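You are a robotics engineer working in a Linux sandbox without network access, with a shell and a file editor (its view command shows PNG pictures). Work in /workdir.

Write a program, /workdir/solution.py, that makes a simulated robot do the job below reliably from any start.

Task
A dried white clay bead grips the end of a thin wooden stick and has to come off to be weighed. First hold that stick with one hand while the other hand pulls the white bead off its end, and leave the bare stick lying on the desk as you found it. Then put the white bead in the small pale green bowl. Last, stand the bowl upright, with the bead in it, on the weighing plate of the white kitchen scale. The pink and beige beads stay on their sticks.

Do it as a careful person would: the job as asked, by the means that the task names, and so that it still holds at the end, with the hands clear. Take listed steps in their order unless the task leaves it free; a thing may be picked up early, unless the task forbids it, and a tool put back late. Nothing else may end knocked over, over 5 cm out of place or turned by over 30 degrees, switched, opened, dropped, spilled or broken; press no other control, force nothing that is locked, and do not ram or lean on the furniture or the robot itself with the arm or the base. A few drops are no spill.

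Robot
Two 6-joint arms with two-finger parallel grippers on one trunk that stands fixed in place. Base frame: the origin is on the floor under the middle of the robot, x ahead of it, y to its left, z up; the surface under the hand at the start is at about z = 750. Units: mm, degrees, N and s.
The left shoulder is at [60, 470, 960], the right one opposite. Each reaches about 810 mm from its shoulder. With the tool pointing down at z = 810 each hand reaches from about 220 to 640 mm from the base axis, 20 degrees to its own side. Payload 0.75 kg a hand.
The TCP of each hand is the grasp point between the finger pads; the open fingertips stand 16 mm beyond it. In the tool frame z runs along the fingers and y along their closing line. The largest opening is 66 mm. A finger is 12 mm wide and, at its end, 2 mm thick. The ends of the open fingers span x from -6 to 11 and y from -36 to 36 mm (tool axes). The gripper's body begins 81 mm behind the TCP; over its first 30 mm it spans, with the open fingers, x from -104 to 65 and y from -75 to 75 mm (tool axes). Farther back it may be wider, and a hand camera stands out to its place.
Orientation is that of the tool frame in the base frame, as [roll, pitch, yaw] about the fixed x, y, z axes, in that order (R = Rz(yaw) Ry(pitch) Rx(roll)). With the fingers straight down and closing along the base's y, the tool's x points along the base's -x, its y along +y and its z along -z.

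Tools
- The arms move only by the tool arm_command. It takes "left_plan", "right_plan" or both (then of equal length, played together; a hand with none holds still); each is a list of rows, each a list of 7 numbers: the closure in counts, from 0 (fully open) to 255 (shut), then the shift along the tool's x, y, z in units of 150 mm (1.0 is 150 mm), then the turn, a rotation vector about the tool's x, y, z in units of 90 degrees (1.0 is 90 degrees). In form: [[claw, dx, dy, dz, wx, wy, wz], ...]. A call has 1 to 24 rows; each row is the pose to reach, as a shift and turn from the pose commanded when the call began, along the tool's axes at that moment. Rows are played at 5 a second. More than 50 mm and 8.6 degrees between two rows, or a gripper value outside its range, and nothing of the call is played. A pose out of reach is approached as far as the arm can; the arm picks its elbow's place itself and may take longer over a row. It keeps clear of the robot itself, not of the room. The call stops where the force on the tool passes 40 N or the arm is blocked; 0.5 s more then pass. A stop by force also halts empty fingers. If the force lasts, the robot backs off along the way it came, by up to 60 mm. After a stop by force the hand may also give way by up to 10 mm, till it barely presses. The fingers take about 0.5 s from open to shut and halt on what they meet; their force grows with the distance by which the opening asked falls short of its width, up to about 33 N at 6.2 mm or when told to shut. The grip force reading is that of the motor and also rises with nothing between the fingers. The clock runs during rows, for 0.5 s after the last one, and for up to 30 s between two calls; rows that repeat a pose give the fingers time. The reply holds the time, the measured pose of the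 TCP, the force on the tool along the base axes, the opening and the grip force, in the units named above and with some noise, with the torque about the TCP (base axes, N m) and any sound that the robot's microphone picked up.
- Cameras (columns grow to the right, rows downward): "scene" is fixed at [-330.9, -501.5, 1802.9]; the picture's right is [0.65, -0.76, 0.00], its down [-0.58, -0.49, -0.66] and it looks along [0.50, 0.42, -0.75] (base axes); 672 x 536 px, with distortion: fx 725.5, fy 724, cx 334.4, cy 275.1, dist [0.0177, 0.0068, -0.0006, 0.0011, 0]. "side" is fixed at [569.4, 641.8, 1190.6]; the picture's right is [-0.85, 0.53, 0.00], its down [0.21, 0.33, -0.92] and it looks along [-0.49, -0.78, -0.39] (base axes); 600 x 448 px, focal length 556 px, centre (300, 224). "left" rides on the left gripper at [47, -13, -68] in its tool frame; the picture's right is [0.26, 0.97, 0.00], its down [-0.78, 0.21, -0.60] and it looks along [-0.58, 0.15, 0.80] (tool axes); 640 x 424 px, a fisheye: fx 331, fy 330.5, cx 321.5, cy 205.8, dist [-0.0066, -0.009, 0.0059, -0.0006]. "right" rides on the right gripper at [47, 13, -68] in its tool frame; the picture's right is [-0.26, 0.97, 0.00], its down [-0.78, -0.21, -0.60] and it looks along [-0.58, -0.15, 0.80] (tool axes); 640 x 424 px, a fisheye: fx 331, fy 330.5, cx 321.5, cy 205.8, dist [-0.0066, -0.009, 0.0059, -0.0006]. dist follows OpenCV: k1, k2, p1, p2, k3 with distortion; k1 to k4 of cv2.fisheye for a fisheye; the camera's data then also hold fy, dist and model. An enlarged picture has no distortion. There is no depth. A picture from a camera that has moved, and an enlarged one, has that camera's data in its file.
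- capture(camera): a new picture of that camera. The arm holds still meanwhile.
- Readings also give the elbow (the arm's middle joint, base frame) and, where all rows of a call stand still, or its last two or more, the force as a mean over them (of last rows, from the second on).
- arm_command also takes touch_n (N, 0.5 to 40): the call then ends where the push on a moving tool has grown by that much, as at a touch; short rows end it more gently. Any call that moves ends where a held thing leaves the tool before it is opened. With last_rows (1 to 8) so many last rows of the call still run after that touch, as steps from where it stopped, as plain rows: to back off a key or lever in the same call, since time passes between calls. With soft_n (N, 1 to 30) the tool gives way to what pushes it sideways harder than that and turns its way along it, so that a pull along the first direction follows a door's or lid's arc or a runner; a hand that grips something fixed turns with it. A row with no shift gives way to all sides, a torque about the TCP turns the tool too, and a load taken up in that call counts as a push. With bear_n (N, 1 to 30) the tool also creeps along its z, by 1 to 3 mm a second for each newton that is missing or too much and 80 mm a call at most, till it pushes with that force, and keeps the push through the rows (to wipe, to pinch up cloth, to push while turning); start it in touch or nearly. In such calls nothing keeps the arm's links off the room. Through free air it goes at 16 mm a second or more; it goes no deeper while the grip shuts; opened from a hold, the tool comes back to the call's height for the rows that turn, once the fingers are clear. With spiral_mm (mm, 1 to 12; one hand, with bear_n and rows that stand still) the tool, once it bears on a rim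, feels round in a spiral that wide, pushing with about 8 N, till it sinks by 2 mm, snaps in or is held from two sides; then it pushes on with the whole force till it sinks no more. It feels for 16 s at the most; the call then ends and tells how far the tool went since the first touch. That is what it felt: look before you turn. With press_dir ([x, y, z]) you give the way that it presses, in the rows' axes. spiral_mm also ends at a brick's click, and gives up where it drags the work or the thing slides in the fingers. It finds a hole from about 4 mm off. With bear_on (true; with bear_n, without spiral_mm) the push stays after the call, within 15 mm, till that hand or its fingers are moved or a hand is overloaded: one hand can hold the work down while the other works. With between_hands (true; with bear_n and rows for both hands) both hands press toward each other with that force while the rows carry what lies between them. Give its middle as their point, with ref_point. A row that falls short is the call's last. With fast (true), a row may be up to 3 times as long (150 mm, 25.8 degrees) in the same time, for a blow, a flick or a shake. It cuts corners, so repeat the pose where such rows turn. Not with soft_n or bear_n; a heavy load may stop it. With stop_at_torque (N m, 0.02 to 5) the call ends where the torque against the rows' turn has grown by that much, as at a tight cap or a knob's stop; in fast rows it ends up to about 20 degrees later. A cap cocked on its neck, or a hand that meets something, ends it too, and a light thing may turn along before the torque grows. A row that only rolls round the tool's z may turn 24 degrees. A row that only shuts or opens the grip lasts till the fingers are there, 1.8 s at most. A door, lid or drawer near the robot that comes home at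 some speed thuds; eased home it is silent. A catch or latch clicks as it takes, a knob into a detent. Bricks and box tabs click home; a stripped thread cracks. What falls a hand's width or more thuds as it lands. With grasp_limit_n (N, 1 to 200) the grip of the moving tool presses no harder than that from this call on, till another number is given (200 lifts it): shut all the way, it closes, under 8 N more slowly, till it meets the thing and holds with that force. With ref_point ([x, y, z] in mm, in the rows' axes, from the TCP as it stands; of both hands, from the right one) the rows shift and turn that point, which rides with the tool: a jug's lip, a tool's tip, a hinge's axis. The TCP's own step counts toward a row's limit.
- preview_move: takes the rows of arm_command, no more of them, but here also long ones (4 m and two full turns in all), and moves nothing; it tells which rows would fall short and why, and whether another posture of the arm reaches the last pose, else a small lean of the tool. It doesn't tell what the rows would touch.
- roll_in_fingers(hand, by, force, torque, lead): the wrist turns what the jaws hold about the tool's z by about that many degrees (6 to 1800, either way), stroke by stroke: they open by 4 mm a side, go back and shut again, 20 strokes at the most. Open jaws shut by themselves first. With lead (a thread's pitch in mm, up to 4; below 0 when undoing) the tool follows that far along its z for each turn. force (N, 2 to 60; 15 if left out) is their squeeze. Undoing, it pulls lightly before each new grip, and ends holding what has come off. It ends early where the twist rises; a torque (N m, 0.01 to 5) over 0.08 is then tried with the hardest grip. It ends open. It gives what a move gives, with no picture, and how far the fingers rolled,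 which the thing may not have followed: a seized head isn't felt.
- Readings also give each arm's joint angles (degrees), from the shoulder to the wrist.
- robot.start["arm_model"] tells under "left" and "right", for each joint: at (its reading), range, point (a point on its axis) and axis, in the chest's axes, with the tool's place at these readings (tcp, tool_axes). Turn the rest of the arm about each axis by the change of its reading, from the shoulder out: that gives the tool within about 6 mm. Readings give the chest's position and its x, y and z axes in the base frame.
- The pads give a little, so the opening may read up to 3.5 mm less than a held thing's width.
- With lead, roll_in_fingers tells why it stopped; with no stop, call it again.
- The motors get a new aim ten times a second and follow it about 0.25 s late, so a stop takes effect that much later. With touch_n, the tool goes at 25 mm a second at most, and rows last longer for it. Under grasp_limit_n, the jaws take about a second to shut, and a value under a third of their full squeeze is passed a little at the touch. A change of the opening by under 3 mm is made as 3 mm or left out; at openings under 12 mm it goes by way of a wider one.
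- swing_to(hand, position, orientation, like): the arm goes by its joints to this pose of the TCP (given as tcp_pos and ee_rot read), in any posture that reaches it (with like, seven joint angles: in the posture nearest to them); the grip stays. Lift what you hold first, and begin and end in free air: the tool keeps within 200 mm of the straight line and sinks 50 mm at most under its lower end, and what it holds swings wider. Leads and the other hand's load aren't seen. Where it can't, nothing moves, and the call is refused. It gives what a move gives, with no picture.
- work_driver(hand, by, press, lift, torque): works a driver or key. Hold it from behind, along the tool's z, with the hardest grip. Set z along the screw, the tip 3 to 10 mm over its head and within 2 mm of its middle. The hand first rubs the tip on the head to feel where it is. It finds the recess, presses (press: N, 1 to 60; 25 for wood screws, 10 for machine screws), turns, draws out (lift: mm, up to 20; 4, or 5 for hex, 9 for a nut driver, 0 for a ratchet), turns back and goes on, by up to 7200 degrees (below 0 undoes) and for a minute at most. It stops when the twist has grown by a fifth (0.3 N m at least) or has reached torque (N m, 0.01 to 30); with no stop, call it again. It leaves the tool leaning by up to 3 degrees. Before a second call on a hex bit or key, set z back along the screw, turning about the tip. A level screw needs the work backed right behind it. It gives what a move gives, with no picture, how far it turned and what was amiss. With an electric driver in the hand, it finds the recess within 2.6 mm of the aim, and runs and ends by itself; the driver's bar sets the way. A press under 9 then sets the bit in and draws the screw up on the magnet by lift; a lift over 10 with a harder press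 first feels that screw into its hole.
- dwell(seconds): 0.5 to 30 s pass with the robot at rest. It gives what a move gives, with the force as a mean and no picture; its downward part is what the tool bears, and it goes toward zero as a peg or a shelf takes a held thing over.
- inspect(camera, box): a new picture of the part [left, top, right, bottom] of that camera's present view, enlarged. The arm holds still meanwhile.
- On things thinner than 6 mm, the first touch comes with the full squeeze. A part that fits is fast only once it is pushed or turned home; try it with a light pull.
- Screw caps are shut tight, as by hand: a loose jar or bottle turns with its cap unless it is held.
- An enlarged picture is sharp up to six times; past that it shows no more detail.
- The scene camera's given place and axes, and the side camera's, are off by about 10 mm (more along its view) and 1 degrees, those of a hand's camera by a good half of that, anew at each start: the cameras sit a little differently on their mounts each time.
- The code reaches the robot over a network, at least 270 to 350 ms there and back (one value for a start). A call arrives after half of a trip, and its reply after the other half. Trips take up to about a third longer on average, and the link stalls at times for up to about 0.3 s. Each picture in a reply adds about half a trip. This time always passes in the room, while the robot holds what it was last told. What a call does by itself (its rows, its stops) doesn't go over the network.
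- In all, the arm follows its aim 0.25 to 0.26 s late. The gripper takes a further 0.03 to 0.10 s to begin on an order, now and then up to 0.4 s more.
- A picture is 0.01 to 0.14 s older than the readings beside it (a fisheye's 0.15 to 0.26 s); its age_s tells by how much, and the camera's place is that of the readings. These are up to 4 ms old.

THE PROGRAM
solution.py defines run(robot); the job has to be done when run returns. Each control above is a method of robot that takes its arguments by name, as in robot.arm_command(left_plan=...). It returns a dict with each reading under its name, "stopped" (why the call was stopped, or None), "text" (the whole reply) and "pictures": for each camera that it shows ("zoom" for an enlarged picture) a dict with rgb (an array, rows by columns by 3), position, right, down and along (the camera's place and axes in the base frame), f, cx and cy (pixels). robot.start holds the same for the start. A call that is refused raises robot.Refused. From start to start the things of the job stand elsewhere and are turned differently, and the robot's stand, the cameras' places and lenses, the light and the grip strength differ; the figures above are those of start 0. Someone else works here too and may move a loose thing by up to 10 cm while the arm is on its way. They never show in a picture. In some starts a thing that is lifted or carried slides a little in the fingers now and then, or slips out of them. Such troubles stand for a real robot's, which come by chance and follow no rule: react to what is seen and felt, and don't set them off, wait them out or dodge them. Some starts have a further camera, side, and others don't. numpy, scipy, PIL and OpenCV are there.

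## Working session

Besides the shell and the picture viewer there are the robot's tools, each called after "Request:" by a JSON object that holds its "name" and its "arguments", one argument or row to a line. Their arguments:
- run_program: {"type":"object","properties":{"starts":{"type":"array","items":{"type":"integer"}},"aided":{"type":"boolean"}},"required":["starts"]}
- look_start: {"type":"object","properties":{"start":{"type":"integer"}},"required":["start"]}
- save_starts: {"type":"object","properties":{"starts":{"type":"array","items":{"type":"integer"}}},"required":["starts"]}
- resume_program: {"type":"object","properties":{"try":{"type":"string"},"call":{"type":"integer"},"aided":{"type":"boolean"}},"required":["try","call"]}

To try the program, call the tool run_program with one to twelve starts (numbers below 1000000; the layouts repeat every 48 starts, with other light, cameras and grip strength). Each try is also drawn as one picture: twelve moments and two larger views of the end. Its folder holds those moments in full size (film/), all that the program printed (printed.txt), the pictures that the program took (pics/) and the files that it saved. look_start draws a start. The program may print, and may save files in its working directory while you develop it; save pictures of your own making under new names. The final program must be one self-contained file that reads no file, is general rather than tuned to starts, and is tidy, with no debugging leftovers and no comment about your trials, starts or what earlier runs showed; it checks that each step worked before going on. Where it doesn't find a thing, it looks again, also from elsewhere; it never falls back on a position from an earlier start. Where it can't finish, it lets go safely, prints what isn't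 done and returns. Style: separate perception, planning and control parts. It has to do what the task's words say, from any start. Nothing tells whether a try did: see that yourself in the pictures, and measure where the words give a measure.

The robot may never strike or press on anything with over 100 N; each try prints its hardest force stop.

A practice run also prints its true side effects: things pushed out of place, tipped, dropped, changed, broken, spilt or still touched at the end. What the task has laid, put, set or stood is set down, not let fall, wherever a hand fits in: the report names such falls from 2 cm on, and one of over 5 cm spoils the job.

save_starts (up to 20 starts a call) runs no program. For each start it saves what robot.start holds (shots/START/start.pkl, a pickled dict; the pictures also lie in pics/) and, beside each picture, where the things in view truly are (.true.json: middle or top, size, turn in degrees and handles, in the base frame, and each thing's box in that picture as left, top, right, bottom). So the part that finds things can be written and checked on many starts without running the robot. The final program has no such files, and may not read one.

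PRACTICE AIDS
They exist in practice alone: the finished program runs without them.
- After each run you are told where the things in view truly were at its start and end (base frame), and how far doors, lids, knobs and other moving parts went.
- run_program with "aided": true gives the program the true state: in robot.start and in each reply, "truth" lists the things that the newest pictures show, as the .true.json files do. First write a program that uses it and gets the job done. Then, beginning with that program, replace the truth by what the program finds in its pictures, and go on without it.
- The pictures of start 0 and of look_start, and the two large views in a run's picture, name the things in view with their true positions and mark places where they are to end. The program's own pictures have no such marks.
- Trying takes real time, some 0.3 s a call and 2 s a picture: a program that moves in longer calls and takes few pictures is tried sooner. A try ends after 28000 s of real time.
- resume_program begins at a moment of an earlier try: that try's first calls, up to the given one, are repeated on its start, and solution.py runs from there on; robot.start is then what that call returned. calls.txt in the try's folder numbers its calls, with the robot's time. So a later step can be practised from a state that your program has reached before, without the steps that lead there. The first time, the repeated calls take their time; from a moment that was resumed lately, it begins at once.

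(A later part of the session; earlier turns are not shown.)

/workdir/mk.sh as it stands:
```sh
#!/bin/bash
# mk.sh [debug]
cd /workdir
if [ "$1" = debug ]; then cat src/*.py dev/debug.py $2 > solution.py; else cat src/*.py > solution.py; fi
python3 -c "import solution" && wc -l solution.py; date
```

```bash
cd /workdir && sed -n 300,520p src/b_see.py && cat src/c_plan.py
```

```text
    out = np.outer(c, a) + np.outer(s, np.cross(normal, a))
    points = centre + radius * out
    return points, points + 0.01 * radius * np.cross(normal, out), points + 0.05 * radius * out


def pixels_across(view, point, size):
    return max(4, int(size * view.focal[0] / np.linalg.norm(point - view.position)))


def measure_bead(view, guess, axis=None):
    """The bead's centre from its outline; its apparent size gives the distance."""
    if axis is None:
        shape = np.eye(3) * (2 * BEAD_RADIUS + BEAD_HALF_LENGTH) / 3
    else:
        shape = np.eye(3) * BEAD_RADIUS + np.outer(axis, axis) * (BEAD_HALF_LENGTH - BEAD_RADIUS)

    def outline(centre):
        eye = np.linalg.solve(shape, view.position - centre)
        far = eye @ eye
        return [centre + p @ shape for p in circle(eye / far, unit(eye), np.sqrt(1 - 1 / far))]

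    reach = pixels_across(view, guess, 5)
    centre, confirmed = fit_outline(view, view.whiteness(), view.lit, outline, guess, 15.0,
                                    [reach, reach, 4, 3])
    return Sighting(centre, 0.0, confirmed)


def stick_axis(heading, with_bead):
    """The direction of a stick on the desk, from its blunt end to its point."""
    return unit(level(heading) - UP * with_bead * (BEAD_RADIUS - STICK_RADIUS) / STICK_LENGTH)


def measure_stick(view, sighting, with_bead):
    """Centre the sighted line on the wood."""
    reach = np.arange(18, 66, 2.0) if with_bead else np.arange(-32, 33, 2.0)
    across = np.arange(-6, 6.1, 0.25)
    side = level(sighting.heading + 90)
    line = sighting.p + np.outer(reach, stick_axis(sighting.heading, with_bead))
    wood, seen = view.evidence("wood", line[:, None] + across[:, None] * side)
    offsets = wood ** 2 @ across / ((wood ** 2).sum(1) + 1e-6)
    near = np.abs(across - offsets[:, None]) < 3
    good = (wood.max(1) > 0.5) & ((near * (1 - seen)).max(1) < 0.5)
    if good.sum() < 6:
        return sighting._replace(score=0.0)
    slope, shift = np.polyfit(reach[good], offsets[good], 1)
    return Sighting(sighting.p + shift * side, sighting.heading + np.degrees(np.arctan(slope)),
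                    sighting.score)


def measure_bowl(view, guess):
    """The centre and the normal of the bowl's rim.

    A lenient map takes in the rim's reflections; a strict one tells the rim from the mat.
    """
    def outline(x):
        return circle(x[:3], unit(np.array([x[3], x[4], 1.0])), BOWL_RADIUS, 90)

    def fit(leniency):
        glaze = view.maps["glaze"] + leniency * (0.6 * view.maps["mat"] + 0.4 * view.maps["white"])
        return fit_outline(view, np.maximum(glaze * view.lit, view.sheen), view.clear, outline,
                           np.r_[guess, 0, 0], np.array([15, 15, 10, 0.04, 0.04]),
                           [reach, reach // 2 + 2, 5, 3])

    reach = pixels_across(view, guess, 10)
    lenient, strict = fit(1.0), fit(0.0)
    x, confirmed = strict if strict[1] > 1.2 * lenient[1] else lenient
    return Sighting(x[:3], 0.0, confirmed, unit(np.array([x[3], x[4], 1.0])))


def measure_scale(view, sighting):
    """The middle of the weighing plate, from the scale's outline."""
    out = level(np.linspace(0, 360, 120, endpoint=False))
    radii = np.arange(40, 110, 0.1)
    gaps = box_distance(out[:, :1] * radii, out[:, 1:2] * radii,
                        SCALE_LENGTH, SCALE_WIDTH, SCALE_CORNER)
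    rim = out * radii[np.abs(gaps).argmin(1)][:, None] - [PLATE_OFFSET, 0, 0]

    def outline(x):
        R = turn([x[4], x[5], 0]) @ turn(x[3] * UP)
        along = np.roll(rim, -1, 0) - np.roll(rim, 1, 0)
        return [x[:3] + p @ R.T for p in (rim, rim + 0.1 * along, rim + out)]

    reach = pixels_across(view, sighting.p, 12)
    x, confirmed = fit_outline(view, view.whiteness(), view.lit, outline,
                               np.r_[sighting.p, sighting.heading, 0, 0],
                               np.array([15, 15, 8, 6, 2.5, 2.5]), [reach, reach // 2 + 2, 5, 3])
    return Sighting(x[:3], x[3], confirmed)


def refine_bead(view, rough):
    """The bead cannot be under the desk: a patch that seems to lie far under it is a glint."""
    bead = measure_bead(view, rough.p)
    centre = view.along_ray(bead.p, max(bead.p[2], DESK_Z + BEAD_RADIUS))
    size = np.linalg.norm(centre - view.position) / np.linalg.norm(bead.p - view.position)
    return bead._replace(p=centre, score=bead.score * (size > 0.82))


def refine_threaded_stick(view, rough):
    bead = measure_bead(view, rough.p, stick_axis(rough.heading, True))
    return measure_stick(view, bead._replace(heading=rough.heading), True)


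# A thing is seen where its pattern scores `fit` and its measured outline scores `outline`;
# it is not looked for farther ahead than `back`.
Thing = namedtuple("Thing", "name pattern fit outline refine back", defaults=[np.inf])
THREADED_STICK = Thing("stick with the white bead", BEAD_ON_STICK, 0.4, 0.4,
                       refine_threaded_stick)
STICK = Thing("bare stick", BARE_STICK, 0.45, 0.45,
              lambda view, rough: measure_stick(view, rough, False))
WHITE_BEAD = Thing("white bead", BEAD_IN_AIR, 0.45, 0.08, refine_bead)
GREEN_BOWL = Thing("bowl", BOWL, 0.3, 0.25, lambda view, rough: measure_bowl(view, rough.p))
WHITE_SCALE = Thing("scale", SCALE, 0.35, 0.35, measure_scale)


def sight(view, thing, point, radius):
    """The thing's measured place near this point and at about its height, or None."""
    rough = search(view, thing.pattern, around(point, radius), point[2])
    if rough.score < thing.fit or rough.p[0] > thing.back:
        return None
    fine = thing.refine(view, rough)
    leeway = 15 + 0.13 * np.linalg.norm(rough.p - view.position)
    return fine if fine.score >= thing.outline and abs(fine.p[2] - rough.p[2]) < leeway else None


def loose_bead(stick):
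    """The bead on the free part of the desk, which ends a little behind the stick's place."""
    return WHITE_BEAD._replace(pattern=BEAD_ON_DESK, fit=0.5, outline=0.62, back=stick[0] + 130)


def bead_in_bowl(view, bowl):
    """Whether a pale disc of the bead's size stands out in the bowl, most of the way round."""
    middle = bowl.p - (BOWL_HEIGHT - BOWL_FLOOR - BEAD_RADIUS) * bowl.normal
    centres = ground_grid(around(middle, 24), middle[2], 1.5).reshape(-1, 1, 3)
    centres = centres[np.linalg.norm(centres[:, 0] - middle, axis=1) < 24]
    outward = circle(np.zeros(3), unit(view.position - middle), 1.0, 24)[0]
    (inner, outer), seen = ([sample(image, view.project(centres + radius * outward))
                             for radius in (BEAD_RADIUS - 2, BEAD_RADIUS + 1.5)]
                            for image in (view.paleness, view.clear))
    return np.percentile((inner - outer) * np.minimum(*seen), 30, axis=1).max() > 0.22


def known_scale(scale):
    """Once its heading is known, the scale is recognised even where its display is not seen."""
    return WHITE_SCALE._replace(
        pattern=SCALE._replace(parts=SCALE.parts[:-1], headings=[scale.heading]))


def off_scale(scale, points):
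    """How far these points are outside the scale's outline, seen from above."""
    u, v, _ = np.moveaxis((points - scale.p) @ turn(scale.heading * UP), -1, 0)
    return scale_distance(u, v)


def vacated(view, scale):
    """What part of the place where the scale was sighted now shows the desk."""
    grid = ground_grid(around(scale.p, 120), scale.p[2], 4.0)
    return float((view.evidence("desk", grid[off_scale(scale, grid) < -4])[0] > 0.75).mean())


def bare_desk(view, point, radius):
    """What part of the disc round this point of the desk is seen to be bare."""
    disc = ground_grid(around(point, radius), DESK_Z, 3.0).reshape(-1, 3)
    shows, _ = view.evidence("desk", disc[np.hypot(*(disc - point)[:, :2].T) < radius])
    return float((shows > 0.5).mean())


def finger_hulls(opening):
    """For each finger, points in the tool frame that enclose its front part."""
    tip = np.array([[x, y, TIP_Z + 1] for x in (-3, 10) for y in (-1, 4)])
    root = np.array([[x, y, -45] for x in (-25, 23) for y in (-1, 32)])
    points = np.vstack(np.linspace(tip, root, 8)) + [0, opening / 2, 0]
    return [points * [1, side, 1] for side in (-1, 1)]


def ball_hull(centre, radius):
    return np.vstack([circle(centre, normal, radius, 16)[0] for normal in np.eye(3)])


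def bowl_hull(rim):
    return np.vstack([circle(rim - depth * UP, UP, radius, 24)[0]
                      for depth, radius in ((0, BOWL_RADIUS + 5), (BOWL_HEIGHT, BOWL_RADIUS - 8))])


def finger_outline(opening):
    """Points along both fingertips' silhouettes, in the tool frame, as for fit_outline."""
    corners = np.array([[12.4, 10.8, -4.0], [8.3, 2.3, TIP_Z], [8.3, 0.0, TIP_Z],
                        [-1.4, 0.0, TIP_Z], [-8.4, 1.8, -4.0]])
    middle = np.array([3.0, 3.0, 0.0])
    points, ahead = [], []
    for a, b in ((0, 1), (2, 3), (3, 4)):
        for t in np.linspace(0.1, 0.9, 10):
            points.append(corners[a] + t * (corners[b] - corners[a]))
            ahead.append(points[-1] + 0.05 * (corners[b] - corners[a]))
    points = np.array(points)
    return [np.vstack([(p + [0, opening / 2, 0]) * [1, side, 1] for side in (-1, 1)])
            for p in (points, np.array(ahead), points + 0.8 * unit(points - middle))]


def locate_camera(picture, tool, opening):
    """How far a hand's camera sits from its stated place (tool axes), judged by the fingers."""
    camera = Camera(picture)
    grey = cv2.GaussianBlur(picture["rgb"].astype(np.float32).mean(2), (0, 0), 0.8)
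    dark = np.clip(1.6 - 2.0 * grey / np.percentile(grey, 85), 0, 1).astype(np.float32)
    model = finger_outline(opening)

    def outline(shift):
        return [tool.p + (p - shift) @ tool.R.T for p in model]

    shifts = (np.indices((25,) * 3).reshape(3, -1, 1).transpose(1, 2, 0) - 12) * 1.5
    points, _, outside = outline(shifts)
    contrast = (sample(dark, camera.project(points - 2 * (outside - points)))
                - sample(dark, camera.project(points + 2 * (outside - points)))).mean(1)
    return fit_outline(camera, dark, np.ones_like(dark), outline, shifts[contrast.argmax(), 0],
                       5.0, [8, 4, 3])[0]




# ======================================================================================
# Planning
# ======================================================================================

SHOULDERS = {"left": np.array([60.0, 470.0, 960.0]), "right": np.array([60.0, -470.0, 960.0])}
OTHER = {"left": "right", "right": "left"}
UPPER_ARM, FOREARM, HAND = 305.8, 300.0, 199.7
# Joints: waist, upper arm's dip, elbow's bend, forearm's roll, wrist's pitch, hand's spin.
JOINT_LOW = np.array([-110.0, -150.0, 34.0, -165.0, 15.0, -168.0])
JOINT_HIGH = np.array([110.0, -12.0, 150.0, 165.0, 120.0, 168.0])
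# Outer corners of the gripper's body, its long end first, and its camera's place (tool frame).
BODY = np.array([[x, side * y, z] for x, y, z in (
    (-104, 25, -96), (-111, 25, -117), (-35, 75, -81), (35, 75, -81), (65, 30, -60))
    for side in (-1, 1)], float)
CAMERA_X, CAMERA_Z = 47.0, -68.0
# Where in the fingers each thing is held.
FINGERTIPS = np.array([TIP_X, 0.0, TIP_Z])
BEAD_SEAT = np.array([TIP_X, 0.0, 3.5])
STICK_SEAT = np.array([TIP_X, 0.0, 10.0])
RIM_SEAT = np.array([TIP_X, 0.0, -1.0])
LEANS = range(0, 41, 5)
# Things are carried low, so that a slip does little harm; empty hands travel higher.
BEAD_CARRY_Z, CARRY_GAP, TRAVEL_Z = 811.0, 19.0, 835.0
# How far from its shoulder a hand takes the bowl, and how far it does so with ease.
BOWL_REACH, EASY_REACH = 650.0, 620.0


def forearm_axes(waist, dip):
    return turn(waist * UP) @ turn([0.0, 90.0 + dip, 0.0])


def pose_of(hand, joints):
    waist, dip, bend = joints[:3]
    forearm = forearm_axes(waist, dip + bend)
    R = forearm @ Rotation.from_euler("ZYZ", joints[3:], degrees=True).as_matrix()
    return Pose(SHOULDERS[hand] + UPPER_ARM * forearm_axes(waist, dip)[:, 2]
                + FOREARM * forearm[:, 2] + HAND * R[:, 2], R)


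def joints_of(hand, pose):
    wrist = pose.p - HAND * pose.R[:, 2] - SHOULDERS[hand]
    bend = np.arccos(np.clip((wrist @ wrist - UPPER_ARM ** 2 - FOREARM ** 2)
                             / (2 * UPPER_ARM * FOREARM), -1, 1))
    dip = -np.arctan2(wrist[2], np.hypot(*wrist[:2])) \
        - np.arctan2(FOREARM * np.sin(bend), UPPER_ARM + FOREARM * np.cos(bend))
    waist, dip, bend = azimuth(wrist), np.degrees(dip), np.degrees(bend)
    rest = Rotation.from_matrix(forearm_axes(waist, dip + bend).T @ pose.R)
    return np.r_[waist, dip, bend, rest.as_euler("ZYZ", degrees=True)]


def to_tool(pose, point):
    return (point - pose.p) @ pose.R


def to_base(pose, point):
    return pose.p + point @ pose.R.T


def pointing_down(camera_side):
    """Tool axes with the fingers straight down and the camera toward this azimuth."""
    return turn(camera_side * UP) @ np.diag([1.0, -1.0, -1.0])


def leaned(R, toward, angle):
    """The axes tipped so that the wrist goes toward this azimuth."""
    return turn(np.cross(UP, level(toward)) * angle) @ R


def placed(R, tool_point, point):
    """The pose with these axes that brings a point of the tool to a point of the room."""
    return Pose(point - R @ tool_point, R)


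def shifted(pose, shift):
    return Pose(pose.p + shift, pose.R)


def backed(pose, distance):
    return shifted(pose, -distance * pose.R[:, 2])


def homeward(hand, point):
    return azimuth(SHOULDERS[hand] - point)


def strain(hand, pose):
    """Zero for an easy pose, more near a joint's end or the robot's platform, else infinite."""
    joints = joints_of(hand, pose)
    slack = np.minimum(joints - JOINT_LOW, JOINT_HIGH - joints)
    body = to_base(pose, BODY)
    room = np.maximum(body[:, 0] - PLATFORM_FRONT, body[:, 2] - PLATFORM_TOP).min()
    if slack.min() < 0 or room < 6:
        return np.inf
    overhang = PLATFORM_FRONT - body[:4, 0].min()
    return np.maximum(12 - slack, 0).sum() + max(22 - room, 0) + max(overhang - 30, 0)


def easiest(hand, options, present):
    """Of (pose, drawback) pairs the pose with the least drawback, strain and wrist travel."""
    wrist = joints_of(hand, present)[3:]
    costs = [drawback + strain(hand, pose) + np.abs(joints_of(hand, pose)[3:] - wrist).sum() / 25
             for pose, drawback in options]
    expect(np.isfinite(min(costs)), "out of reach")
    return options[int(np.argmin(costs))][0]


def rest_pose(hand):
    point = np.array([310.0, 0.72 * SHOULDERS[hand][1], 930.0])
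    return Pose(point, pointing_down(homeward(hand, point)))


def viewpoint(hand, R, point, depth, present, slant=0.25):
    """A pose with about these axes whose camera sees the point from this far beyond the TCP.

    With the usual slant the point shows above the fingertips, with more between them.
    """
    seat = np.array([CAMERA_X - slant * (depth - CAMERA_Z), 0.0, depth])
    return easiest(hand, [(placed(leaned(turn(yaw * UP) @ R, homeward(hand, point), lean),
                                  seat, point), 2 * lean + 2 * abs(yaw))
                          for lean in LEANS for yaw in (0, -10, 10)], present)


def stick_grasp(hand, middle, heading, present):
    """Fingertips on the desk astride the stick's middle, the camera over its blunt end."""
    return easiest(hand, [(placed(leaned(pointing_down(heading + 180 + yaw),
                                         homeward(hand, middle), lean), FINGERTIPS, middle),
                           lean + 3 * abs(yaw))
                          for lean in range(0, 31, 3) for yaw in (0, -7, 7, -14, 14)], present)


def bead_grasp(hand, centre, present, neighbour=None):
    """The bead between the fingers, which close across the way to a neighbour if it has one."""
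    home = homeward(hand, centre)
    options = []
    for yaw in range(-150, 151, 15):
        crowding = 0 if neighbour is None else 20 * abs(
            level(home + yaw + 90) @ unit(neighbour - centre))
        options += [(placed(leaned(pointing_down(home + yaw), home, lean), BEAD_SEAT, centre),
                     lean + crowding) for lean in LEANS]
    return easiest(hand, options, present)


def waiting_pose(hand, present):
    """With the bead, out of the other hand's way."""
    return bead_grasp(hand, np.array([present.p[0], 0.45 * SHOULDERS[hand][1], BEAD_CARRY_Z]),
                      present)


def meeting_point(stick):
    """Where the bead is pulled off: over the place that the stick leaves free."""
    return np.clip(stick - [0, 35, 0], [340, -50, BEAD_CARRY_Z + 2], [450, 40, BEAD_CARRY_Z + 2])


def holding_pose(bead_in_hand, bead):
    """The left hand offers the bead to the right one, the stick sloping up toward it."""
    return placed(leaned(pointing_down(-90), 90, 30), bead_in_hand, bead)


def pulling_pose(bead):
    return placed(leaned(pointing_down(90), -90, 40), BEAD_SEAT, bead)


def rim_grasps(rim, normal):
    """Poses that pinch the bowl's wall, the fingers along its flare."""
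    tilt = turn_between(UP, normal)
    return [placed(tilt @ leaned(pointing_down(side + flip), side, BOWL_FLARE), RIM_SEAT,
                   rim + (BOWL_RADIUS - BOWL_WALL / 2) * tilt @ level(side))
            for side in range(0, 360, 10) for flip in (-90, 90)]


def rim_grasp(hand, bowl, present):
    return easiest(hand, [(pose, strain(hand, backed(pose, 45)))
                          for pose in rim_grasps(bowl.p, bowl.normal)], present)


def bowl_placing(hand, R, rim_in_hand, rim, present):
    """The pose, with these axes turned about the vertical, that brings the held rim there."""
    poses = [placed(turn(yaw * UP) @ R, rim_in_hand, rim) for yaw in range(-180, 180, 10)]
    return easiest(hand, [(pose, strain(hand, backed(pose, 45))) for pose in poses], present)


def stretch(hand, *points):
    return max(span(point, SHOULDERS[hand]) for point in points)


def handiest(*points):
    return min(SHOULDERS, key=lambda hand: stretch(hand, *points))


def relay_spots(bowl, obstacles):
    """Points of the desk where one hand can leave the bowl for the other, the nearest first."""
    spots = ground_grid(((255, 441), (-140, 141)), DESK_Z, 10.0).reshape(-1, 3)
    return sorted((spot for spot in spots
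                   if max(stretch(hand, spot) for hand in SHOULDERS) < EASY_REACH
                   and all(span(spot, point) > BOWL_RADIUS + 28 for point in obstacles)),
                  key=lambda spot: span(spot, bowl))


def path(hand, start, goal, shares):
    """Poses on a straight line, turning the way that the joints can follow."""
    first, last = joints_of(hand, start), joints_of(hand, goal)
    twist = turn_vector(goal.R @ start.R.T)
    direct = np.linalg.norm(twist) < 45 and np.abs(last - first).max() < 120
    return [Pose(start.p + t * (goal.p - start.p), turn(t * twist) @ start.R if direct
                 else pose_of(hand, first + t * (last - first)).R) for t in shares]


def path_length(hand, start, goal):
    """In mm, with a degree counted as five."""
    poses = path(hand, start, goal, np.linspace(0, 1, 7))
    return sum(max(np.linalg.norm(b.p - a.p), 5 * np.linalg.norm(turn_vector(b.R @ a.R.T)))
               for a, b in zip(poses, poses[1:]))
```

```bash
cd /workdir && cat src/d_control.py src/e_scout.py
```

```text
# ======================================================================================
# Control
# ======================================================================================

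# How far friction leaves each joint behind its command.
JOINT_LAG = np.array([0.1, 0.9, 0.4, 0.15, 0.25, 0.15])
ROW_SHIFT, ROW_TURN, MOST_ROWS = 49.0, 8.4, 24
BRISK, CAREFUL, GENTLE = 35.0, 20.0, 8.0
# Shut fingers that stay this far apart hold something, or hold the bead.
THIN, THICK = 0.6, 12.0
# Limits of the grip force. Fingers that snap shut on the bowl's wall can toss the bead out.
FIRM, MODERATE = 200.0, 14.0


class Arm:
    """One arm: its readings, the pose that it is meant to have and the one it was told."""

    def __init__(self, hand, start):
        self.hand = hand
        self.claw = 0.0
        self.read(start)
        self.forget_command()

    def read(self, reply):
        self.pose = Pose(np.array(reply[self.hand + "_tcp_pos"], float), Rotation.from_euler(
            "xyz", reply[self.hand + "_ee_rot"], degrees=True).as_matrix())
        self.opening = reply[self.hand + "_gripper_width"]

    def forget_command(self):
        self.aim = self.command = self.pose
        self.sense = np.zeros(6)

    def grips(self, least):
        """Whether the fingers were told to shut and something keeps them this far apart."""
        return self.claw == 255 and self.opening > least

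    def commands_for(self, start, poses):
        """Commands that lead each joint by its lag, in the sense in which it is to turn."""
        before, commands = joints_of(self.hand, start), []
        for pose in poses:
            joints = joints_of(self.hand, pose)
            moves = np.abs(joints - before) > 0.04
            self.sense = np.where(moves, np.sign(joints - before), self.sense)
            before = np.where(moves, joints, before)
            commands.append(pose_of(self.hand, joints + JOINT_LAG * self.sense))
        self.aim = poses[-1]
        return commands

    def absorb_error(self):
        """After a free move, count what is left of the error as an offset of the commands."""
        error = joints_of(self.hand, self.pose) - joints_of(self.hand, self.aim)
        self.command = pose_of(self.hand, joints_of(self.hand, self.command) + 0.7 * error)

    def rows_for(self, commands):
        R = self.command.R
        return [[float(x) for x in (self.claw, *to_tool(self.command, pose.p) / 150,
                                    *turn_vector(R.T @ pose.R) / 90)] for pose in commands]


class Motion:
    """Moves the arms and works the grippers."""

    def __init__(self, robot):
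        self.robot = robot
        self.arms = {hand: Arm(hand, robot.start) for hand in SHOULDERS}

    def move(self, goals, step=BRISK, within=None, touching=False):
        """Take each hand to its goal; with `within`, correct till it is that near."""
        for _ in range(4):
            starts = {hand: self.arms[hand].aim if touching else self.arms[hand].pose
                      for hand in goals}
            length = max(path_length(hand, starts[hand], goals[hand]) for hand in goals)
            count = int(1.2 * length / step) + 2
            shares = 1 - (1 - np.arange(1, count + 1) / count) ** 1.5
            self.play({hand: self.arms[hand].commands_for(
                starts[hand], path(hand, starts[hand], goal, shares))
                for hand, goal in goals.items()})
            for hand in () if touching else goals:
                self.arms[hand].absorb_error()
            if within is None or all(np.linalg.norm(self.arms[hand].pose.p - goal.p) < within
                                     for hand, goal in goals.items()):
                return

    def rise(self, hand, height, step=BRISK):
        """Go straight up to this height, if the hand is below it."""
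        pose = self.arms[hand].pose
        if pose.p[2] < height - 8:
            self.move({hand: Pose(at_height(pose.p, height), pose.R)}, step)

    def touch_down(self, hand, pose, beyond=18.0):
        """Sink to the pose and on, till the hand is held up or the fingers are pried apart."""
        arm = self.arms[hand]
        opening = arm.opening
        for depth in np.arange(2.0, beyond, 3.0):
            self.move({hand: shifted(pose, -depth * UP)}, GENTLE, touching=True)
            if arm.pose.p[2] - arm.aim.p[2] > 2.8 or arm.opening > opening + 1.0:
                arm.aim, arm.sense = arm.pose, np.zeros(6)
                self.play({hand: [shifted(arm.pose, -1.0 * UP)]})
                return
        raise Setback("nothing was felt under the hand")

    def grip(self, hand, opening, force=FIRM):
        arm, claw = self.arms[hand], 255 * (1 - opening / FULL_OPENING)
        if claw != arm.claw or opening and abs(arm.opening - opening) > 4:
            arm.claw = claw
            self.send({hand: [arm.command] * 3}, grasp_limit_n=force)

    def play(self, commands):
        """Send the commands, split into rows and calls of the sizes that are allowed."""
        fine = {hand: [] for hand in commands}
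        before = [self.arms[hand].command for hand in commands]
        for poses in zip(*commands.values()):
            twists = [turn_vector(b.R @ a.R.T) for a, b in zip(before, poses)]
            count = 1 + int(max(*(np.linalg.norm(twists, axis=1) / ROW_TURN),
                                *(np.linalg.norm(b.p - a.p) / ROW_SHIFT
                                  for a, b in zip(before, poses))))
            for hand, a, b, twist in zip(commands, before, poses, twists):
                fine[hand] += [Pose(a.p + t * (b.p - a.p), turn(t * twist) @ a.R)
                               for t in np.arange(1, count + 1) / count]
            before = poses
        for first in range(0, len(fine[hand]), MOST_ROWS):
            self.send({hand: poses[first:first + MOST_ROWS] for hand, poses in fine.items()})

    def send(self, commands, **options):
        plans = {hand + "_plan": self.arms[hand].rows_for(poses)
                 for hand, poses in commands.items()}
        try:
            reply = self.robot.arm_command(**plans, **options)
        except self.robot.Refused as refusal:
            raise Setback("a move was refused (%s)" % refusal)
        for hand, arm in self.arms.items():
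            arm.read(reply)
            if hand in commands and reply["stopped"]:
                arm.forget_command()
            elif hand in commands:
                arm.command = commands[hand][-1]
        expect(not reply["stopped"], reply["stopped"])


class Cameras:
    """Takes pictures; those of the hands' cameras are placed by the fingers they show."""

    def __init__(self, robot, arms):
        self.robot, self.arms = robot, arms
        pictures = robot.start["pictures"]
        self.fixed = [name for name in ("scene", "side") if name in pictures]
        self.merits = {name: 0.0 for name in (*self.fixed, *arms)}
        self.shifts = {hand: locate_camera(pictures[hand], arm.pose, arm.opening)
                       for hand, arm in arms.items()}

    def view(self, name):
        picture = self.robot.capture(camera=name)["pictures"][name]
        self.merits[name] += tint_merits(
            ground_samples(Camera(picture), log_channels(picture), DESK_MIDDLE))
        tint = TINTS[self.merits[name].argmax()]
        if name in self.fixed:
            return View(picture, tint)
        arm = self.arms[name]
        view = View(picture, tint, arm.pose.R @ self.shifts[name])
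        for finger in finger_hulls(arm.opening):
            view.hide(to_base(arm.pose, finger))
        if arm.grips(THICK):
            view.hide(ball_hull(to_base(arm.pose, BEAD_SEAT), BEAD_RADIUS + 4))
        return view


class Scout:
    """Moves the hands' cameras to find things, and remembers where they were seen."""

    def __init__(self, motion, cameras):
        self.motion, self.arms, self.cameras = motion, motion.arms, cameras
        self.seen = {}
        self.view = self.scale_mark = None
        self.scale_doubted = False

    def note(self, thing, point):
        """Remember a place where the thing ought to be."""
        self.seen[thing.name] = Sighting(point, 0.0, 0.0)

    def place_of(self, thing):
        return self.seen[thing.name].p

    def look(self, hand, thing, point, radius):
        self.view = self.cameras.view(hand)
        if thing.name == WHITE_SCALE.name:
            self.view.hide(bowl_hull(self.place_of(GREEN_BOWL)))
        sighting = sight(self.view, thing, point, radius)
        if sighting:
            self.seen[thing.name] = sighting
        return sighting

    def leads(self, thing):
        """Places to look: where the thing was, what the fixed cameras suggest, all over."""
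        z = DESK_Z + thing.pattern.height
        if thing.name in self.seen:
            yield np.minimum(self.place_of(thing), [np.inf, np.inf, z + SCALE_HEIGHT])
        area = (np.minimum(WORK_AREA[0], thing.back), WORK_AREA[1])
        for camera in self.cameras.fixed:
            rough = search(self.cameras.view(camera), thing.pattern, area, z)
            if rough.score > 0.1:
                yield rough.p
        yield from ground_grid(((280, 480), (-320, 321)), z, 160.0).swapaxes(0, 1).reshape(-1, 3)

    def overlook(self, hand, point, depth=165.0):
        """Take the hand's camera to where it sees the surroundings of this point."""
        arm = self.arms[hand]
        depth, slant = (110.0, 0.25) if arm.grips(THICK) else (depth, 0.47)
        pose = viewpoint(hand, pointing_down(homeward(hand, point)), point, depth, arm.pose, slant)
        self.make_room(hand)
        self.lift(hand)
        if not arm.grips(THIN):
            self.motion.grip(hand, FULL_OPENING)
        self.motion.move({hand: pose})

    def look_nearer(self, hand, thing, point, radius=60.0):
        """From nearer a thing shows larger, and the hand shades it against glare."""
        self.overlook(hand, point, 80.0)
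        return self.look(hand, thing, point, radius)

    def find(self, thing, hand=None):
        """Look for the thing with this hand's camera, or with the nearer one."""
        for point in self.leads(thing):
            looker = hand or handiest(point)
            if stretch(looker, point) < 800:
                self.overlook(looker, point)
                sighting = self.look(looker, thing, point, 120)
                if not sighting and self.view.blank.mean() > 0.15:
                    sighting = self.look_nearer(looker, thing, point, 100)
                if sighting:
                    return sighting
        raise Setback("the %s is not to be seen" % thing.name)

    def close_in(self, hand, thing, sighting, axes_for, depths):
        """Look from nearer and nearer, while the thing stays put; None if it is lost to sight."""
        stage = 0
        for _ in range(len(depths) + 6):
            self.motion.move({hand: viewpoint(hand, axes_for(sighting), sighting.p,
                                              depths[stage], self.arms[hand].pose)})
            latest = self.look(hand, thing, sighting.p, 35 + depths[stage] / 2)
            if not latest:
                return None
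            change, sighting = span(latest.p, sighting.p), latest
            if change < 3 + depths[stage] / 10:
                stage += 1
            elif change > 15:
                stage = 0
            if stage == len(depths):
                return sighting
        raise Setback("the %s does not stay in one place" % thing.name)

    def approach(self, hand, thing, axes_for, depths):
        """Close in on the thing where it was last seen, or else where it is found anew."""
        self.make_room(hand)
        self.lift(hand)
        sighting = self.close_in(hand, thing, self.seen[thing.name], axes_for, depths)
        for farther in (0.0, 25.0):
            sighting = sighting or self.close_in(hand, thing, self.find(thing, hand), axes_for,
                                                 np.add(depths, farther))
        expect(sighting, "the %s went out of sight" % thing.name)
        return sighting

    def find_bowl(self, hand=None):
        """Gives the bowl, and whether the bead shows in it, from far or else from nearer."""
        bowl = self.find(GREEN_BOWL, hand)
        if bead_in_bowl(self.view, bowl):
            return bowl, True
        nearer = self.look_nearer(hand or handiest(bowl.p), GREEN_BOWL, bowl.p)
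        return nearer or bowl, bool(nearer) and bead_in_bowl(self.view, nearer)

    def find_scale(self):
        """Find the scale with the left hand's camera, and mark its place in the scene camera."""
        scale = self.find(WHITE_SCALE, "left")
        self.scale_mark = sight(self.cameras.view("scene"), known_scale(scale), scale.p, 80)
        return self.look_nearer("left", known_scale(scale), scale.p, 40) or scale

    def scale_stayed(self):
        """Judged by the scene camera. A hand's shadow can mislead it, so it objects only once."""
        if self.scale_doubted or not self.scale_mark:
            return True
        self.scale_doubted = vacated(self.cameras.view("scene"), self.scale_mark) > 0.06
        return not self.scale_doubted

    def lift(self, hand):
        self.motion.rise(hand, BEAD_CARRY_Z + 3 if self.arms[hand].grips(THICK) else TRAVEL_Z)

    def make_room(self, hand):
        """Take the other hand to its own side."""
        other = OTHER[hand]
        arm = self.arms[other]
        goal = waiting_pose(other, arm.pose) if arm.grips(THICK) else rest_pose(other)
        if span(arm.pose.p, goal.p) > 20:
            self.lift(other)
            self.motion.move({other: goal})
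```

```bash
cd /workdir && cat src/f_job.py
```

```text
# ======================================================================================
# The job
# ======================================================================================

MOST_SETBACKS = 10
PLATE_Z = DESK_Z + SCALE_HEIGHT
# A stick on the desk: the point under its middle, and the way that its pointed end lies.
Lie = namedtuple("Lie", "middle heading")
# The hands' poses when both had hold, and the direction in which the bead comes off.
Pull = namedtuple("Pull", "left right axis")
# The bowl in a hand: the rim's centre in the tool frame; the hand's axes, the rim's height
# and the point under the bowl when it was taken; the point that it is over now.
Hold = namedtuple("Hold", "hand seat R height origin spot")


class Job:
    """The steps of the job. Each starts from whatever a failed attempt has left behind."""

    def __init__(self, robot):
        self.motion = Motion(robot)
        self.arms = self.motion.arms
        self.scout = Scout(self.motion, Cameras(robot, self.arms))
        self.steps = {self.pull_bead: "pull the white bead off its stick",
                      self.return_stick: "lay the bare stick where it was",
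                      self.put_bead: "put the bead in the bowl",
                      self.weigh_bowl: "stand the bowl on the scale"}
        self.done = set()
        self.stick_taken = False
        self.stick_home = self.bead_in_left = self.pull = self.hold = None

    def run(self):
        setbacks = 0
        while self.left_to_do() and setbacks < MOST_SETBACKS:
            step = self.left_to_do()[0]
            if self.attempt("put the bowl back", self.put_bowl_back) \
                    and self.attempt(self.steps[step], step):
                self.done.add(step)
            else:
                setbacks += 1
        self.attempt("put the bowl back", self.put_bowl_back)
        for hand in self.arms:
            self.attempt("let go", self.let_go, hand)
        for hand in self.arms:
            self.attempt("take the hands away", self.scout.make_room, hand)
        for step in self.left_to_do():
            print("Not done: %s." % self.steps[step])

    def left_to_do(self):
        return [step for step in self.steps if step not in self.done]

    @staticmethod
    def attempt(purpose, action, *arguments):
        try:
            action(*arguments)
            return True
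        except Setback as setback:
            print("While trying to %s: %s." % (purpose, setback))
            return False

    def let_go(self, hand):
        """Lower whatever the hand still holds till it rests, and open the fingers."""
        arm = self.arms[hand]
        if arm.grips(THIN):
            self.motion.touch_down(hand, arm.pose, arm.pose.p[2] - DESK_Z)
            self.motion.grip(hand, arm.opening + 14)
            self.motion.move({hand: backed(arm.pose, 35)}, GENTLE)

    # ---- The stick -----------------------------------------------------------------

    def lie_of(self, thing, stick):
        if thing is THREADED_STICK:
            return Lie(stick.p + STICK_LENGTH / 2 * level(stick.heading) - BEAD_RADIUS * UP,
                       stick.heading)
        carried = level(self.stick_home.heading) + level(90.0)
        return Lie(at_height(stick.p, self.stick_home.middle[2]),
                   stick.heading + 180 * (level(stick.heading) @ carried < 0))

    def pick_stick(self, thing):
        """Take the stick, which has just been seen, by its middle with the left hand."""
        arm = self.arms["left"]

        def grasp(stick):
            return stick_grasp("left", *self.lie_of(thing, stick), arm.pose)

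        self.motion.grip("left", 40)
        stick = self.scout.approach("left", thing, lambda stick: grasp(stick).R, (70.0, 42.0))
        pose = grasp(stick)
        self.motion.grip("left", 20)
        self.motion.move({"left": backed(pose, 14)}, CAREFUL, within=2)
        self.motion.touch_down("left", pose)
        self.bead_in_left = to_tool(arm.pose, stick.p)
        if not self.stick_taken:
            self.stick_home = self.lie_of(thing, stick)
        self.scout.note(STICK, self.stick_home.middle)
        self.motion.grip("left", 0)
        expect(arm.grips(THIN), "the fingers missed the stick")
        self.stick_taken = True
        self.motion.move({"left": shifted(pose, 28 * UP)}, GENTLE)

    def lay_stick(self):
        arm = self.arms["left"]
        pose = stick_grasp("left", *self.stick_home, arm.pose)
        self.motion.move({"left": shifted(pose, 36 * UP)}, CAREFUL)
        self.motion.move({"left": shifted(pose, 12 * UP)}, CAREFUL, within=3)
        expect(arm.grips(THIN), "the stick slipped out of the fingers")
        self.motion.touch_down("left", pose)
        self.motion.grip("left", 14)
        self.motion.move({"left": shifted(pose, 25 * UP)}, GENTLE)

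    def stick_is_home(self):
        lie = self.lie_of(STICK, self.scout.find(STICK, "left"))
        return (span(lie.middle, self.stick_home.middle) < 25
                and abs(wrap(lie.heading - self.stick_home.heading)) < 15)

    def return_stick(self):
        if not self.arms["left"].grips(THIN):
            if self.stick_is_home():
                return
            self.pick_stick(STICK)
        self.lay_stick()
        expect(self.stick_is_home(), "the stick does not lie as it did")

    # ---- The pull ------------------------------------------------------------------

    def take_bead(self):
        """Offer the bead to the right hand and grip it; False if it has left the stick."""
        left, right = self.arms["left"], self.arms["right"]
        meeting = meeting_point(self.stick_home.middle)
        self.motion.grip("right", 44)
        self.motion.move({"left": holding_pose(self.bead_in_left, meeting),
                          "right": backed(pulling_pose(meeting), 130)}, within=5)
        expect(left.grips(THIN), "the stick slipped out of the fingers")
        bead = self.scout.close_in("right", WHITE_BEAD, Sighting(meeting, 0.0, 0.0),
                                   lambda bead: pulling_pose(bead.p).R, (70.0, 36.0, 22.0))
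        expect(left.grips(THIN), "the stick slipped out of the fingers")
        if not bead and self.pull:
            return False
        if not bead or np.linalg.norm(bead.p - meeting) > 27:
            self.scout.make_room("left")
            self.lay_stick()
            raise Setback("the bead does not show where it is offered")
        self.motion.move({"right": pulling_pose(bead.p)}, GENTLE, within=1.5)
        self.pull = Pull(left.pose, right.pose,
                         left.pose.R @ unit(self.bead_in_left - STICK_SEAT))
        self.motion.grip("right", 0)
        expect(right.grips(THICK), "the fingers missed the bead")
        return True

    def catch_stick(self):
        """Bring a stick that went along with the bead back between the left fingers."""
        self.motion.grip("left", 24)
        self.motion.move({"left": backed(self.pull.left, -4),
                          "right": shifted(self.pull.right, 45 * self.pull.axis)}, CAREFUL)
        self.motion.move({"right": self.pull.right}, GENTLE, within=2)
        self.motion.grip("left", 0)
        return self.arms["left"].grips(THIN)

    def draw_bead(self):
        left, right = self.arms["left"], self.arms["right"]

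        def parted():
            return (right.pose.p - self.pull.right.p
                    - left.pose.p + self.pull.left.p) @ self.pull.axis > 22

        for travel in (32, 60, 90):
            if not parted():
                self.motion.move({"right": shifted(self.pull.right, travel * self.pull.axis)},
                                 GENTLE, touching=True)
        expect(parted(), "the bead sits too tight")
        self.scout.make_room("left")
        expect(right.grips(THICK) and left.grips(THIN), "a hand lost its hold in the pull")

    def pull_bead(self):
        left, right = self.arms["left"], self.arms["right"]
        if GREEN_BOWL.name not in self.scout.seen:
            self.scout.find(GREEN_BOWL, "right")
        if right.grips(THICK):
            on_stick = left.grips(THIN) or self.catch_stick()
        else:
            if not left.grips(THIN):
                self.scout.find(THREADED_STICK, "left")
                self.pick_stick(THREADED_STICK)
            on_stick = self.take_bead()
        if on_stick:
            self.draw_bead()

    # ---- The bead ------------------------------------------------------------------

    def fetch_bead(self):
        """Pick up the loose bead; gives the hand, or None if the bead lies in the bowl."""
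        bowl, filled = self.scout.find_bowl()
        if filled:
            return None
        loose = loose_bead(self.stick_home.middle)
        bead = self.scout.find(loose)
        hand = handiest(bead.p, bowl.p)
        if stretch(hand, bead.p, bowl.p) > BOWL_REACH or self.floor_under(bowl.p)[2] > DESK_Z:
            self.relay_bowl(handiest(bowl.p), bead.p)
            hand = handiest(bead.p)
        arm = self.arms[hand]

        def grasp(bead):
            return bead_grasp(hand, bead.p + 5 * UP, arm.pose, self.scout.place_of(GREEN_BOWL))

        bead = self.scout.approach(hand, loose, lambda bead: grasp(bead).R, (110.0,))
        if self.scout.look(hand, THREADED_STICK, bead.p, 10):
            self.done.clear()
            raise Setback("the bead is still on its stick")
        self.motion.grip(hand, 40)
        pose = grasp(self.scout.approach(hand, loose, lambda bead: grasp(bead).R, (60.0, 36.0)))
        self.motion.move({hand: backed(pose, 20)}, CAREFUL, within=2)
        self.motion.move({hand: pose}, GENTLE)
        self.motion.grip(hand, 0)
        expect(arm.grips(THICK), "the fingers missed the bead")
        return hand

    def put_bead(self):
        hand = next((hand for hand, arm in self.arms.items() if arm.grips(THICK)), None)
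        hand = hand or self.fetch_bead()
        if hand is None:
            return
        arm = self.arms[hand]

        def inside(bowl):
            depth = BOWL_HEIGHT - BOWL_FLOOR - BEAD_RADIUS - 5
            return bead_grasp(hand, bowl.p - depth * bowl.normal, arm.pose)

        bowl = self.scout.approach(hand, GREEN_BOWL, lambda bowl: inside(bowl).R, (32.0,))
        pose = inside(bowl)
        self.motion.move({hand: shifted(pose, 30 * UP)}, CAREFUL, within=3)
        expect(arm.grips(THICK), "the bead slipped out of the fingers")
        self.motion.move({hand: pose}, GENTLE)
        latest = measure_bowl(self.scout.cameras.view(hand), bowl.p)
        expect(latest.score > 0.15 and span(latest.p, bowl.p) < 14, "the bowl is not where it was")
        self.motion.grip(hand, 30)
        self.motion.move({hand: shifted(pose, 45 * UP)}, CAREFUL)
        self.check_bowl(hand)

    # ---- The bowl ------------------------------------------------------------------

    def check_bowl(self, hand=None):
        """Look down at the bowl; if the bead is not in it, that step has to be done again."""
        bowl, filled = self.scout.find_bowl(hand)
        self.scout.note(WHITE_BEAD, bowl.p)
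        if not filled:
            self.done.discard(self.put_bead)
            raise Setback("the bead is not in the bowl")
        return bowl

    def floor_under(self, point):
        scale = self.scout.seen.get(WHITE_SCALE.name)
        return at_height(point, PLATE_Z if scale and off_scale(scale, point) < 0 else DESK_Z)

    def pick_bowl(self, hand):
        """Pinch the bowl's wall and lift it a little."""
        arm = self.arms[hand]
        bowl = self.scout.approach(hand, GREEN_BOWL,
                                   lambda bowl: rim_grasp(hand, bowl, arm.pose).R, (110.0, 55.0))
        self.motion.grip(hand, 22)
        for _ in range(3):
            self.motion.move({hand: backed(rim_grasp(hand, bowl, arm.pose), 32)}, CAREFUL,
                             within=2.5)
            before, bowl = bowl, self.scout.look(hand, GREEN_BOWL, bowl.p, 40)
            expect(bowl and span(bowl.p, before.p) < 25, "the bowl is not where it was")
            if span(bowl.p, before.p) < 6:
                break
        self.motion.move({hand: rim_grasp(hand, bowl, arm.pose)}, GENTLE, within=2)
        seat, floor = to_tool(arm.pose, bowl.p), self.floor_under(bowl.p)
        self.hold = Hold(hand, seat, arm.pose.R, bowl.p[2] - floor[2], floor, floor)
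        self.motion.grip(hand, 0, MODERATE)
        expect(arm.grips(THIN), "the fingers missed the bowl")
        self.hover_bowl(floor)
        expect(np.linalg.norm(self.hold.seat - seat) < 10, "the bowl has slid in the fingers")

    def standing_pose(self):
        """The pose in which the held bowl stands on the point that it is over."""
        hand, seat, R, height, _, spot = self.hold
        return bowl_placing(hand, R, seat, spot + height * UP, self.arms[hand].pose)

    def hover_bowl(self, spot):
        """Bring the bowl just above this point, and see how it sits in the fingers there."""
        hand, arm = self.hold.hand, self.arms[self.hold.hand]
        self.hold = self.hold._replace(spot=spot)
        self.motion.move({hand: shifted(self.standing_pose(), CARRY_GAP * UP)}, CAREFUL, within=4)
        expect(arm.grips(THIN), "the bowl slipped out of the fingers")
        held = measure_bowl(self.scout.cameras.view(hand), to_base(arm.pose, self.hold.seat))
        seat = to_tool(arm.pose, held.p)
        # The bowl can slide along the pads, but not across them.
        if held.score > 0.25 and abs(seat[1] - self.hold.seat[1]) < 6:
            self.hold = self.hold._replace(seat=seat)

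    def carry_bowl(self, spot):
        """Carry the bowl to above this point, low for as long as possible."""
        start = self.hold.spot
        if spot[2] > start[2]:
            way = np.linspace(start, at_height(spot, start[2]), 50)
            clear = way[off_scale(self.scout.seen[WHITE_SCALE.name], way) > BOWL_RADIUS + 15]
            if len(clear) > 1:
                self.hover_bowl(clear[-1])
            self.hover_bowl(at_height(self.hold.spot, spot[2]))
        self.hover_bowl(spot)

    def set_bowl_down(self):
        hand, arm = self.hold.hand, self.arms[self.hold.hand]
        self.motion.touch_down(hand, self.standing_pose())
        self.scout.note(GREEN_BOWL, to_base(arm.pose, self.hold.seat))
        self.motion.grip(hand, 18)
        self.hold = None
        self.motion.move({hand: backed(arm.pose, 45)}, GENTLE)

    def put_bowl_back(self):
        """After a setback: stand a bowl that is still held where it was, or note where it fell."""
        if not self.hold:
            return
        arm = self.arms[self.hold.hand]
        if arm.grips(THIN):
            self.carry_bowl(self.hold.origin)
            self.set_bowl_down()
        else:
            rim = to_base(arm.pose, self.hold.seat)
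            self.scout.note(GREEN_BOWL, self.floor_under(rim) + BOWL_HEIGHT * UP)
            self.hold = None

    def relay_bowl(self, hand, *obstacles):
        """Stand the bowl on bare desk where both hands reach it."""
        middle, heading = self.stick_home
        spots = relay_spots(self.scout.place_of(GREEN_BOWL),
                            [*obstacles, *(middle + u * level(heading) for u in (-40, 0, 40))])
        expect(spots, "there is no place to hand the bowl over")
        self.scout.overlook(hand, spots[0])
        view = self.scout.cameras.view(hand)
        bare = [min(bare_desk(view, spot, BOWL_RADIUS + 8), 0.9) for spot in spots]
        expect(max(bare) > 0.6, "the desk has no room for the bowl")
        self.pick_bowl(hand)
        self.carry_bowl(spots[int(np.argmax(bare))])
        self.set_bowl_down()

    def weigh_bowl(self):
        if stretch("left", self.check_bowl().p) > BOWL_REACH:
            self.relay_bowl("right")
            self.check_bowl("right")
        scale = self.scout.find_scale()
        self.pick_bowl("left")
        self.carry_bowl(at_height(scale.p, PLATE_Z))
        expect(self.scout.scale_stayed(), "the scale does not seem to be where it was")
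        self.set_bowl_down()
        bowl = self.check_bowl("left")
        self.scout.view.hide(bowl_hull(bowl.p))
        plate = (sight(self.scout.view, WHITE_SCALE, scale.p, 60)
                 or self.scout.look_nearer("left", known_scale(scale), scale.p))
        expect(plate, "the scale is not where it was")
        expect(span(bowl.p, plate.p) < 22 and angle_between(bowl.normal, UP) < 12,
               "the bowl does not stand on the plate's middle")


def run(robot):
    Job(robot).run()
```

```bash
cd /workdir && ./mk.sh && awk 'length>100{print FILENAME": "FNR}' solution.py; python3 -m pyflakes solution.py 2>&1 | head; diff dev/solution_v3.py solution.py; cat summ.py | head -60; cat dev/debug.py
```

```text
1468 solution.py
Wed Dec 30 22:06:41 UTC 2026
python3.13: No module named pyflakes
435c435,438
<     """The centre and the normal of the bowl's rim."""
---
>     """The centre and the normal of the bowl's rim.
> 
>     A lenient map takes in the rim's reflections; a strict one tells the rim from the mat.
>     """
438a442,447
>     def fit(leniency):
>         glaze = view.maps["glaze"] + leniency * (0.6 * view.maps["mat"] + 0.4 * view.maps["white"])
>         return fit_outline(view, np.maximum(glaze * view.lit, view.sheen), view.clear, outline,
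>                            np.r_[guess, 0, 0], np.array([15, 15, 10, 0.04, 0.04]),
>                            [reach, reach // 2 + 2, 5, 3])
> 
440,443c449,450
<     glaze = (view.maps["glaze"] + 0.6 * view.maps["mat"] + 0.4 * view.maps["white"]) * view.lit
<     glaze = np.maximum(glaze, view.sheen)
<     x, confirmed = fit_outline(view, glaze, view.clear, outline, np.r_[guess, 0, 0],
<                                np.array([15, 15, 10, 0.04, 0.04]), [reach, reach // 2 + 2, 5, 3])
---
>     lenient, strict = fit(1.0), fit(0.0)
>     x, confirmed = strict if strict[1] > 1.2 * lenient[1] else lenient
1064,1065c1071,1074
<         sighting = (self.close_in(hand, thing, self.seen[thing.name], axes_for, depths)
<                     or self.close_in(hand, thing, self.find(thing, hand), axes_for, depths))
---
>         sighting = self.close_in(hand, thing, self.seen[thing.name], axes_for, depths)
>         for farther in (0.0, 25.0):
>             sighting = sighting or self.close_in(hand, thing, self.find(thing, hand), axes_for,
>                                                  np.add(depths, farther))
import pickle,json,glob,numpy as np,os
for i in range(48):
    if not os.path.exists(f'shots/{i}/start.pkl'): continue
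    s=pickle.load(open(f'shots/{i}/start.pkl','rb'))
    T={}
    for f in glob.glob(f'shots/{i}/pics/*.true.json'):
        for t in json.load(open(f))['things']:
            if 'centre' in t: T[t['name']]=t
            else: T[t['name']+'_top']=t
    st,b,bo,sc=[T.get(n) for n in('white bead stick','white clay bead','bead bowl','kitchen scale')]
    f=lambda v:' '.join('%4d'%x for x in v)
    o='%2d'%i
    if st and b:
        d=np.array(st['centre'])-b['centre']
        o+=' st '+f(st['centre'])+f(st['size'])+' ang%5.0f'%np.degrees(np.arctan2(d[1],d[0]))+' d%3.0f'%np.linalg.norm(d)+' bead '+f(b['centre'])+f(b['size'])
    else: o+=str((st,b))
    if bo: o+=' | bowl '+f(bo['centre'])+f(bo['size'])
    if sc: o+=' | sc '+f(sc['centre'])+f(sc['size'])+' %s'%sc['yaw']
    else: o+=str(list(T))
    print(o,'side' in s['pictures'], s['left_tcp_pos'],s['right_tcp_pos'],s['chest position'])


# ---- debugging only ----
import pickle, sys, traceback, builtins
np.set_printoptions(precision=1, suppress=True, linewidth=200)
LOG = []
_F = [None]
def log(*a):
    if _F[0] is None: _F[0] = open('log.txt', 'w')
    builtins.print(*a, file=_F[0], flush=True)
def print(*a):
    log('!!', *a); builtins.print('[%d]' % SPY[0].n, *a)
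class Spy:
    def __init__(s, robot):
        s.r = robot; s.start = robot.start; s.Refused = robot.Refused; s.n = 0; s.last = robot.start; SPY[0] = s
    def __getattr__(s, name):
        def call(**kw):
            r = getattr(s.r, name)(**kw); s.n += 1
            if 'left_tcp_pos' in r: s.last = r
            LOG.append((s.n, name, kw, {k: v for k, v in r.items() if k != 'pictures'}))
            if r.get('stopped'): log('   STOP', s.n, r['stopped'], [r[h + '_force'] for h in SHOULDERS])
            return r
        return call
SPY = [None]
_move = Motion.move
def show(m, hands, tag):
    L = SPY[0].last
    for h in hands:
        a = m.arms[h]
        log(f"  {SPY[0].n:3d} {tag} t={L['t']:.0f} {h[0]}", a.pose.p, 'e', a.pose.p - a.aim.p, 'F', L[h + '_force'], 'w', a.opening, 'q', joints_of(h, a.pose).round().astype(int))
def move(s, goals, *a, **kw):
    _move(s, goals, *a, **kw); show(s, goals, 'mv')
Motion.move = move
_grip = Motion.grip
def grip(s, hand, *a, **kw):
    _grip(s, hand, *a, **kw); log(f"  {SPY[0].n:3d} grip", hand, a, 'w', s.arms[hand].opening, 'g', SPY[0].last[hand + '_grasp_force'])
Motion.grip = grip
def sight(view, thing, point, radius):
    r = search(view, thing.pattern, around(point, radius), point[2]); g = thing.refine(view, r)
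    ok = r.p[0] <= thing.back and r.score >= thing.fit and g.score >= thing.outline and abs(g.p[2] - r.p[2]) < 15 + 0.13 * np.linalg.norm(r.p - view.position)
    log(f"  {SPY[0].n:3d} {'see' if ok else 'MISS'} {thing.name}", g.p, 'h %.1f fit %.2f out %.2f' % (g.heading, r.score, g.score), g.normal[:2] * 57, '' if ok else r.p)
    return g if ok else None
def _wrap(name):
    f = globals()[name]
    def w(*a):
        g = f(*a)
        if sys._getframe(1).f_code.co_name in ('hover_bowl', 'put_bead', 'weigh_bowl'): log(f"  {SPY[0].n:3d} {name}", g.p, 'd', g.p - (a[1].p if hasattr(a[1], 'p') else a[1]), 'out %.2f' % g.score, g.normal[:2] * 57)
        return g
    globals()[name] = w
_wrap('measure_bowl')
_vac = vacated
def vacated(*a):
    r = _vac(*a); log('  vacated %.3f' % r); return r
def _trace(cls, name):
    f = getattr(cls, name)
    def w(s, *a):
        log('>>', name, *[getattr(x, 'name', x) for x in a]); return f(s, *a)
    setattr(cls, name, w)
for _n in 'pull_bead return_stick put_bead weigh_bowl take_bead draw_bead catch_stick fetch_bead relay_bowl pick_bowl carry_bowl set_bowl_down lay_stick'.split(): _trace(Job, _n)
_run = run
def run(robot):
    pickle.dump({k: v for k, v in robot.start.items() if k != 'pictures'}, open('start.pkl', 'wb'))
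    try: _run(Spy(robot))
    finally: pickle.dump(LOG, open('log.pkl', 'wb'))
```

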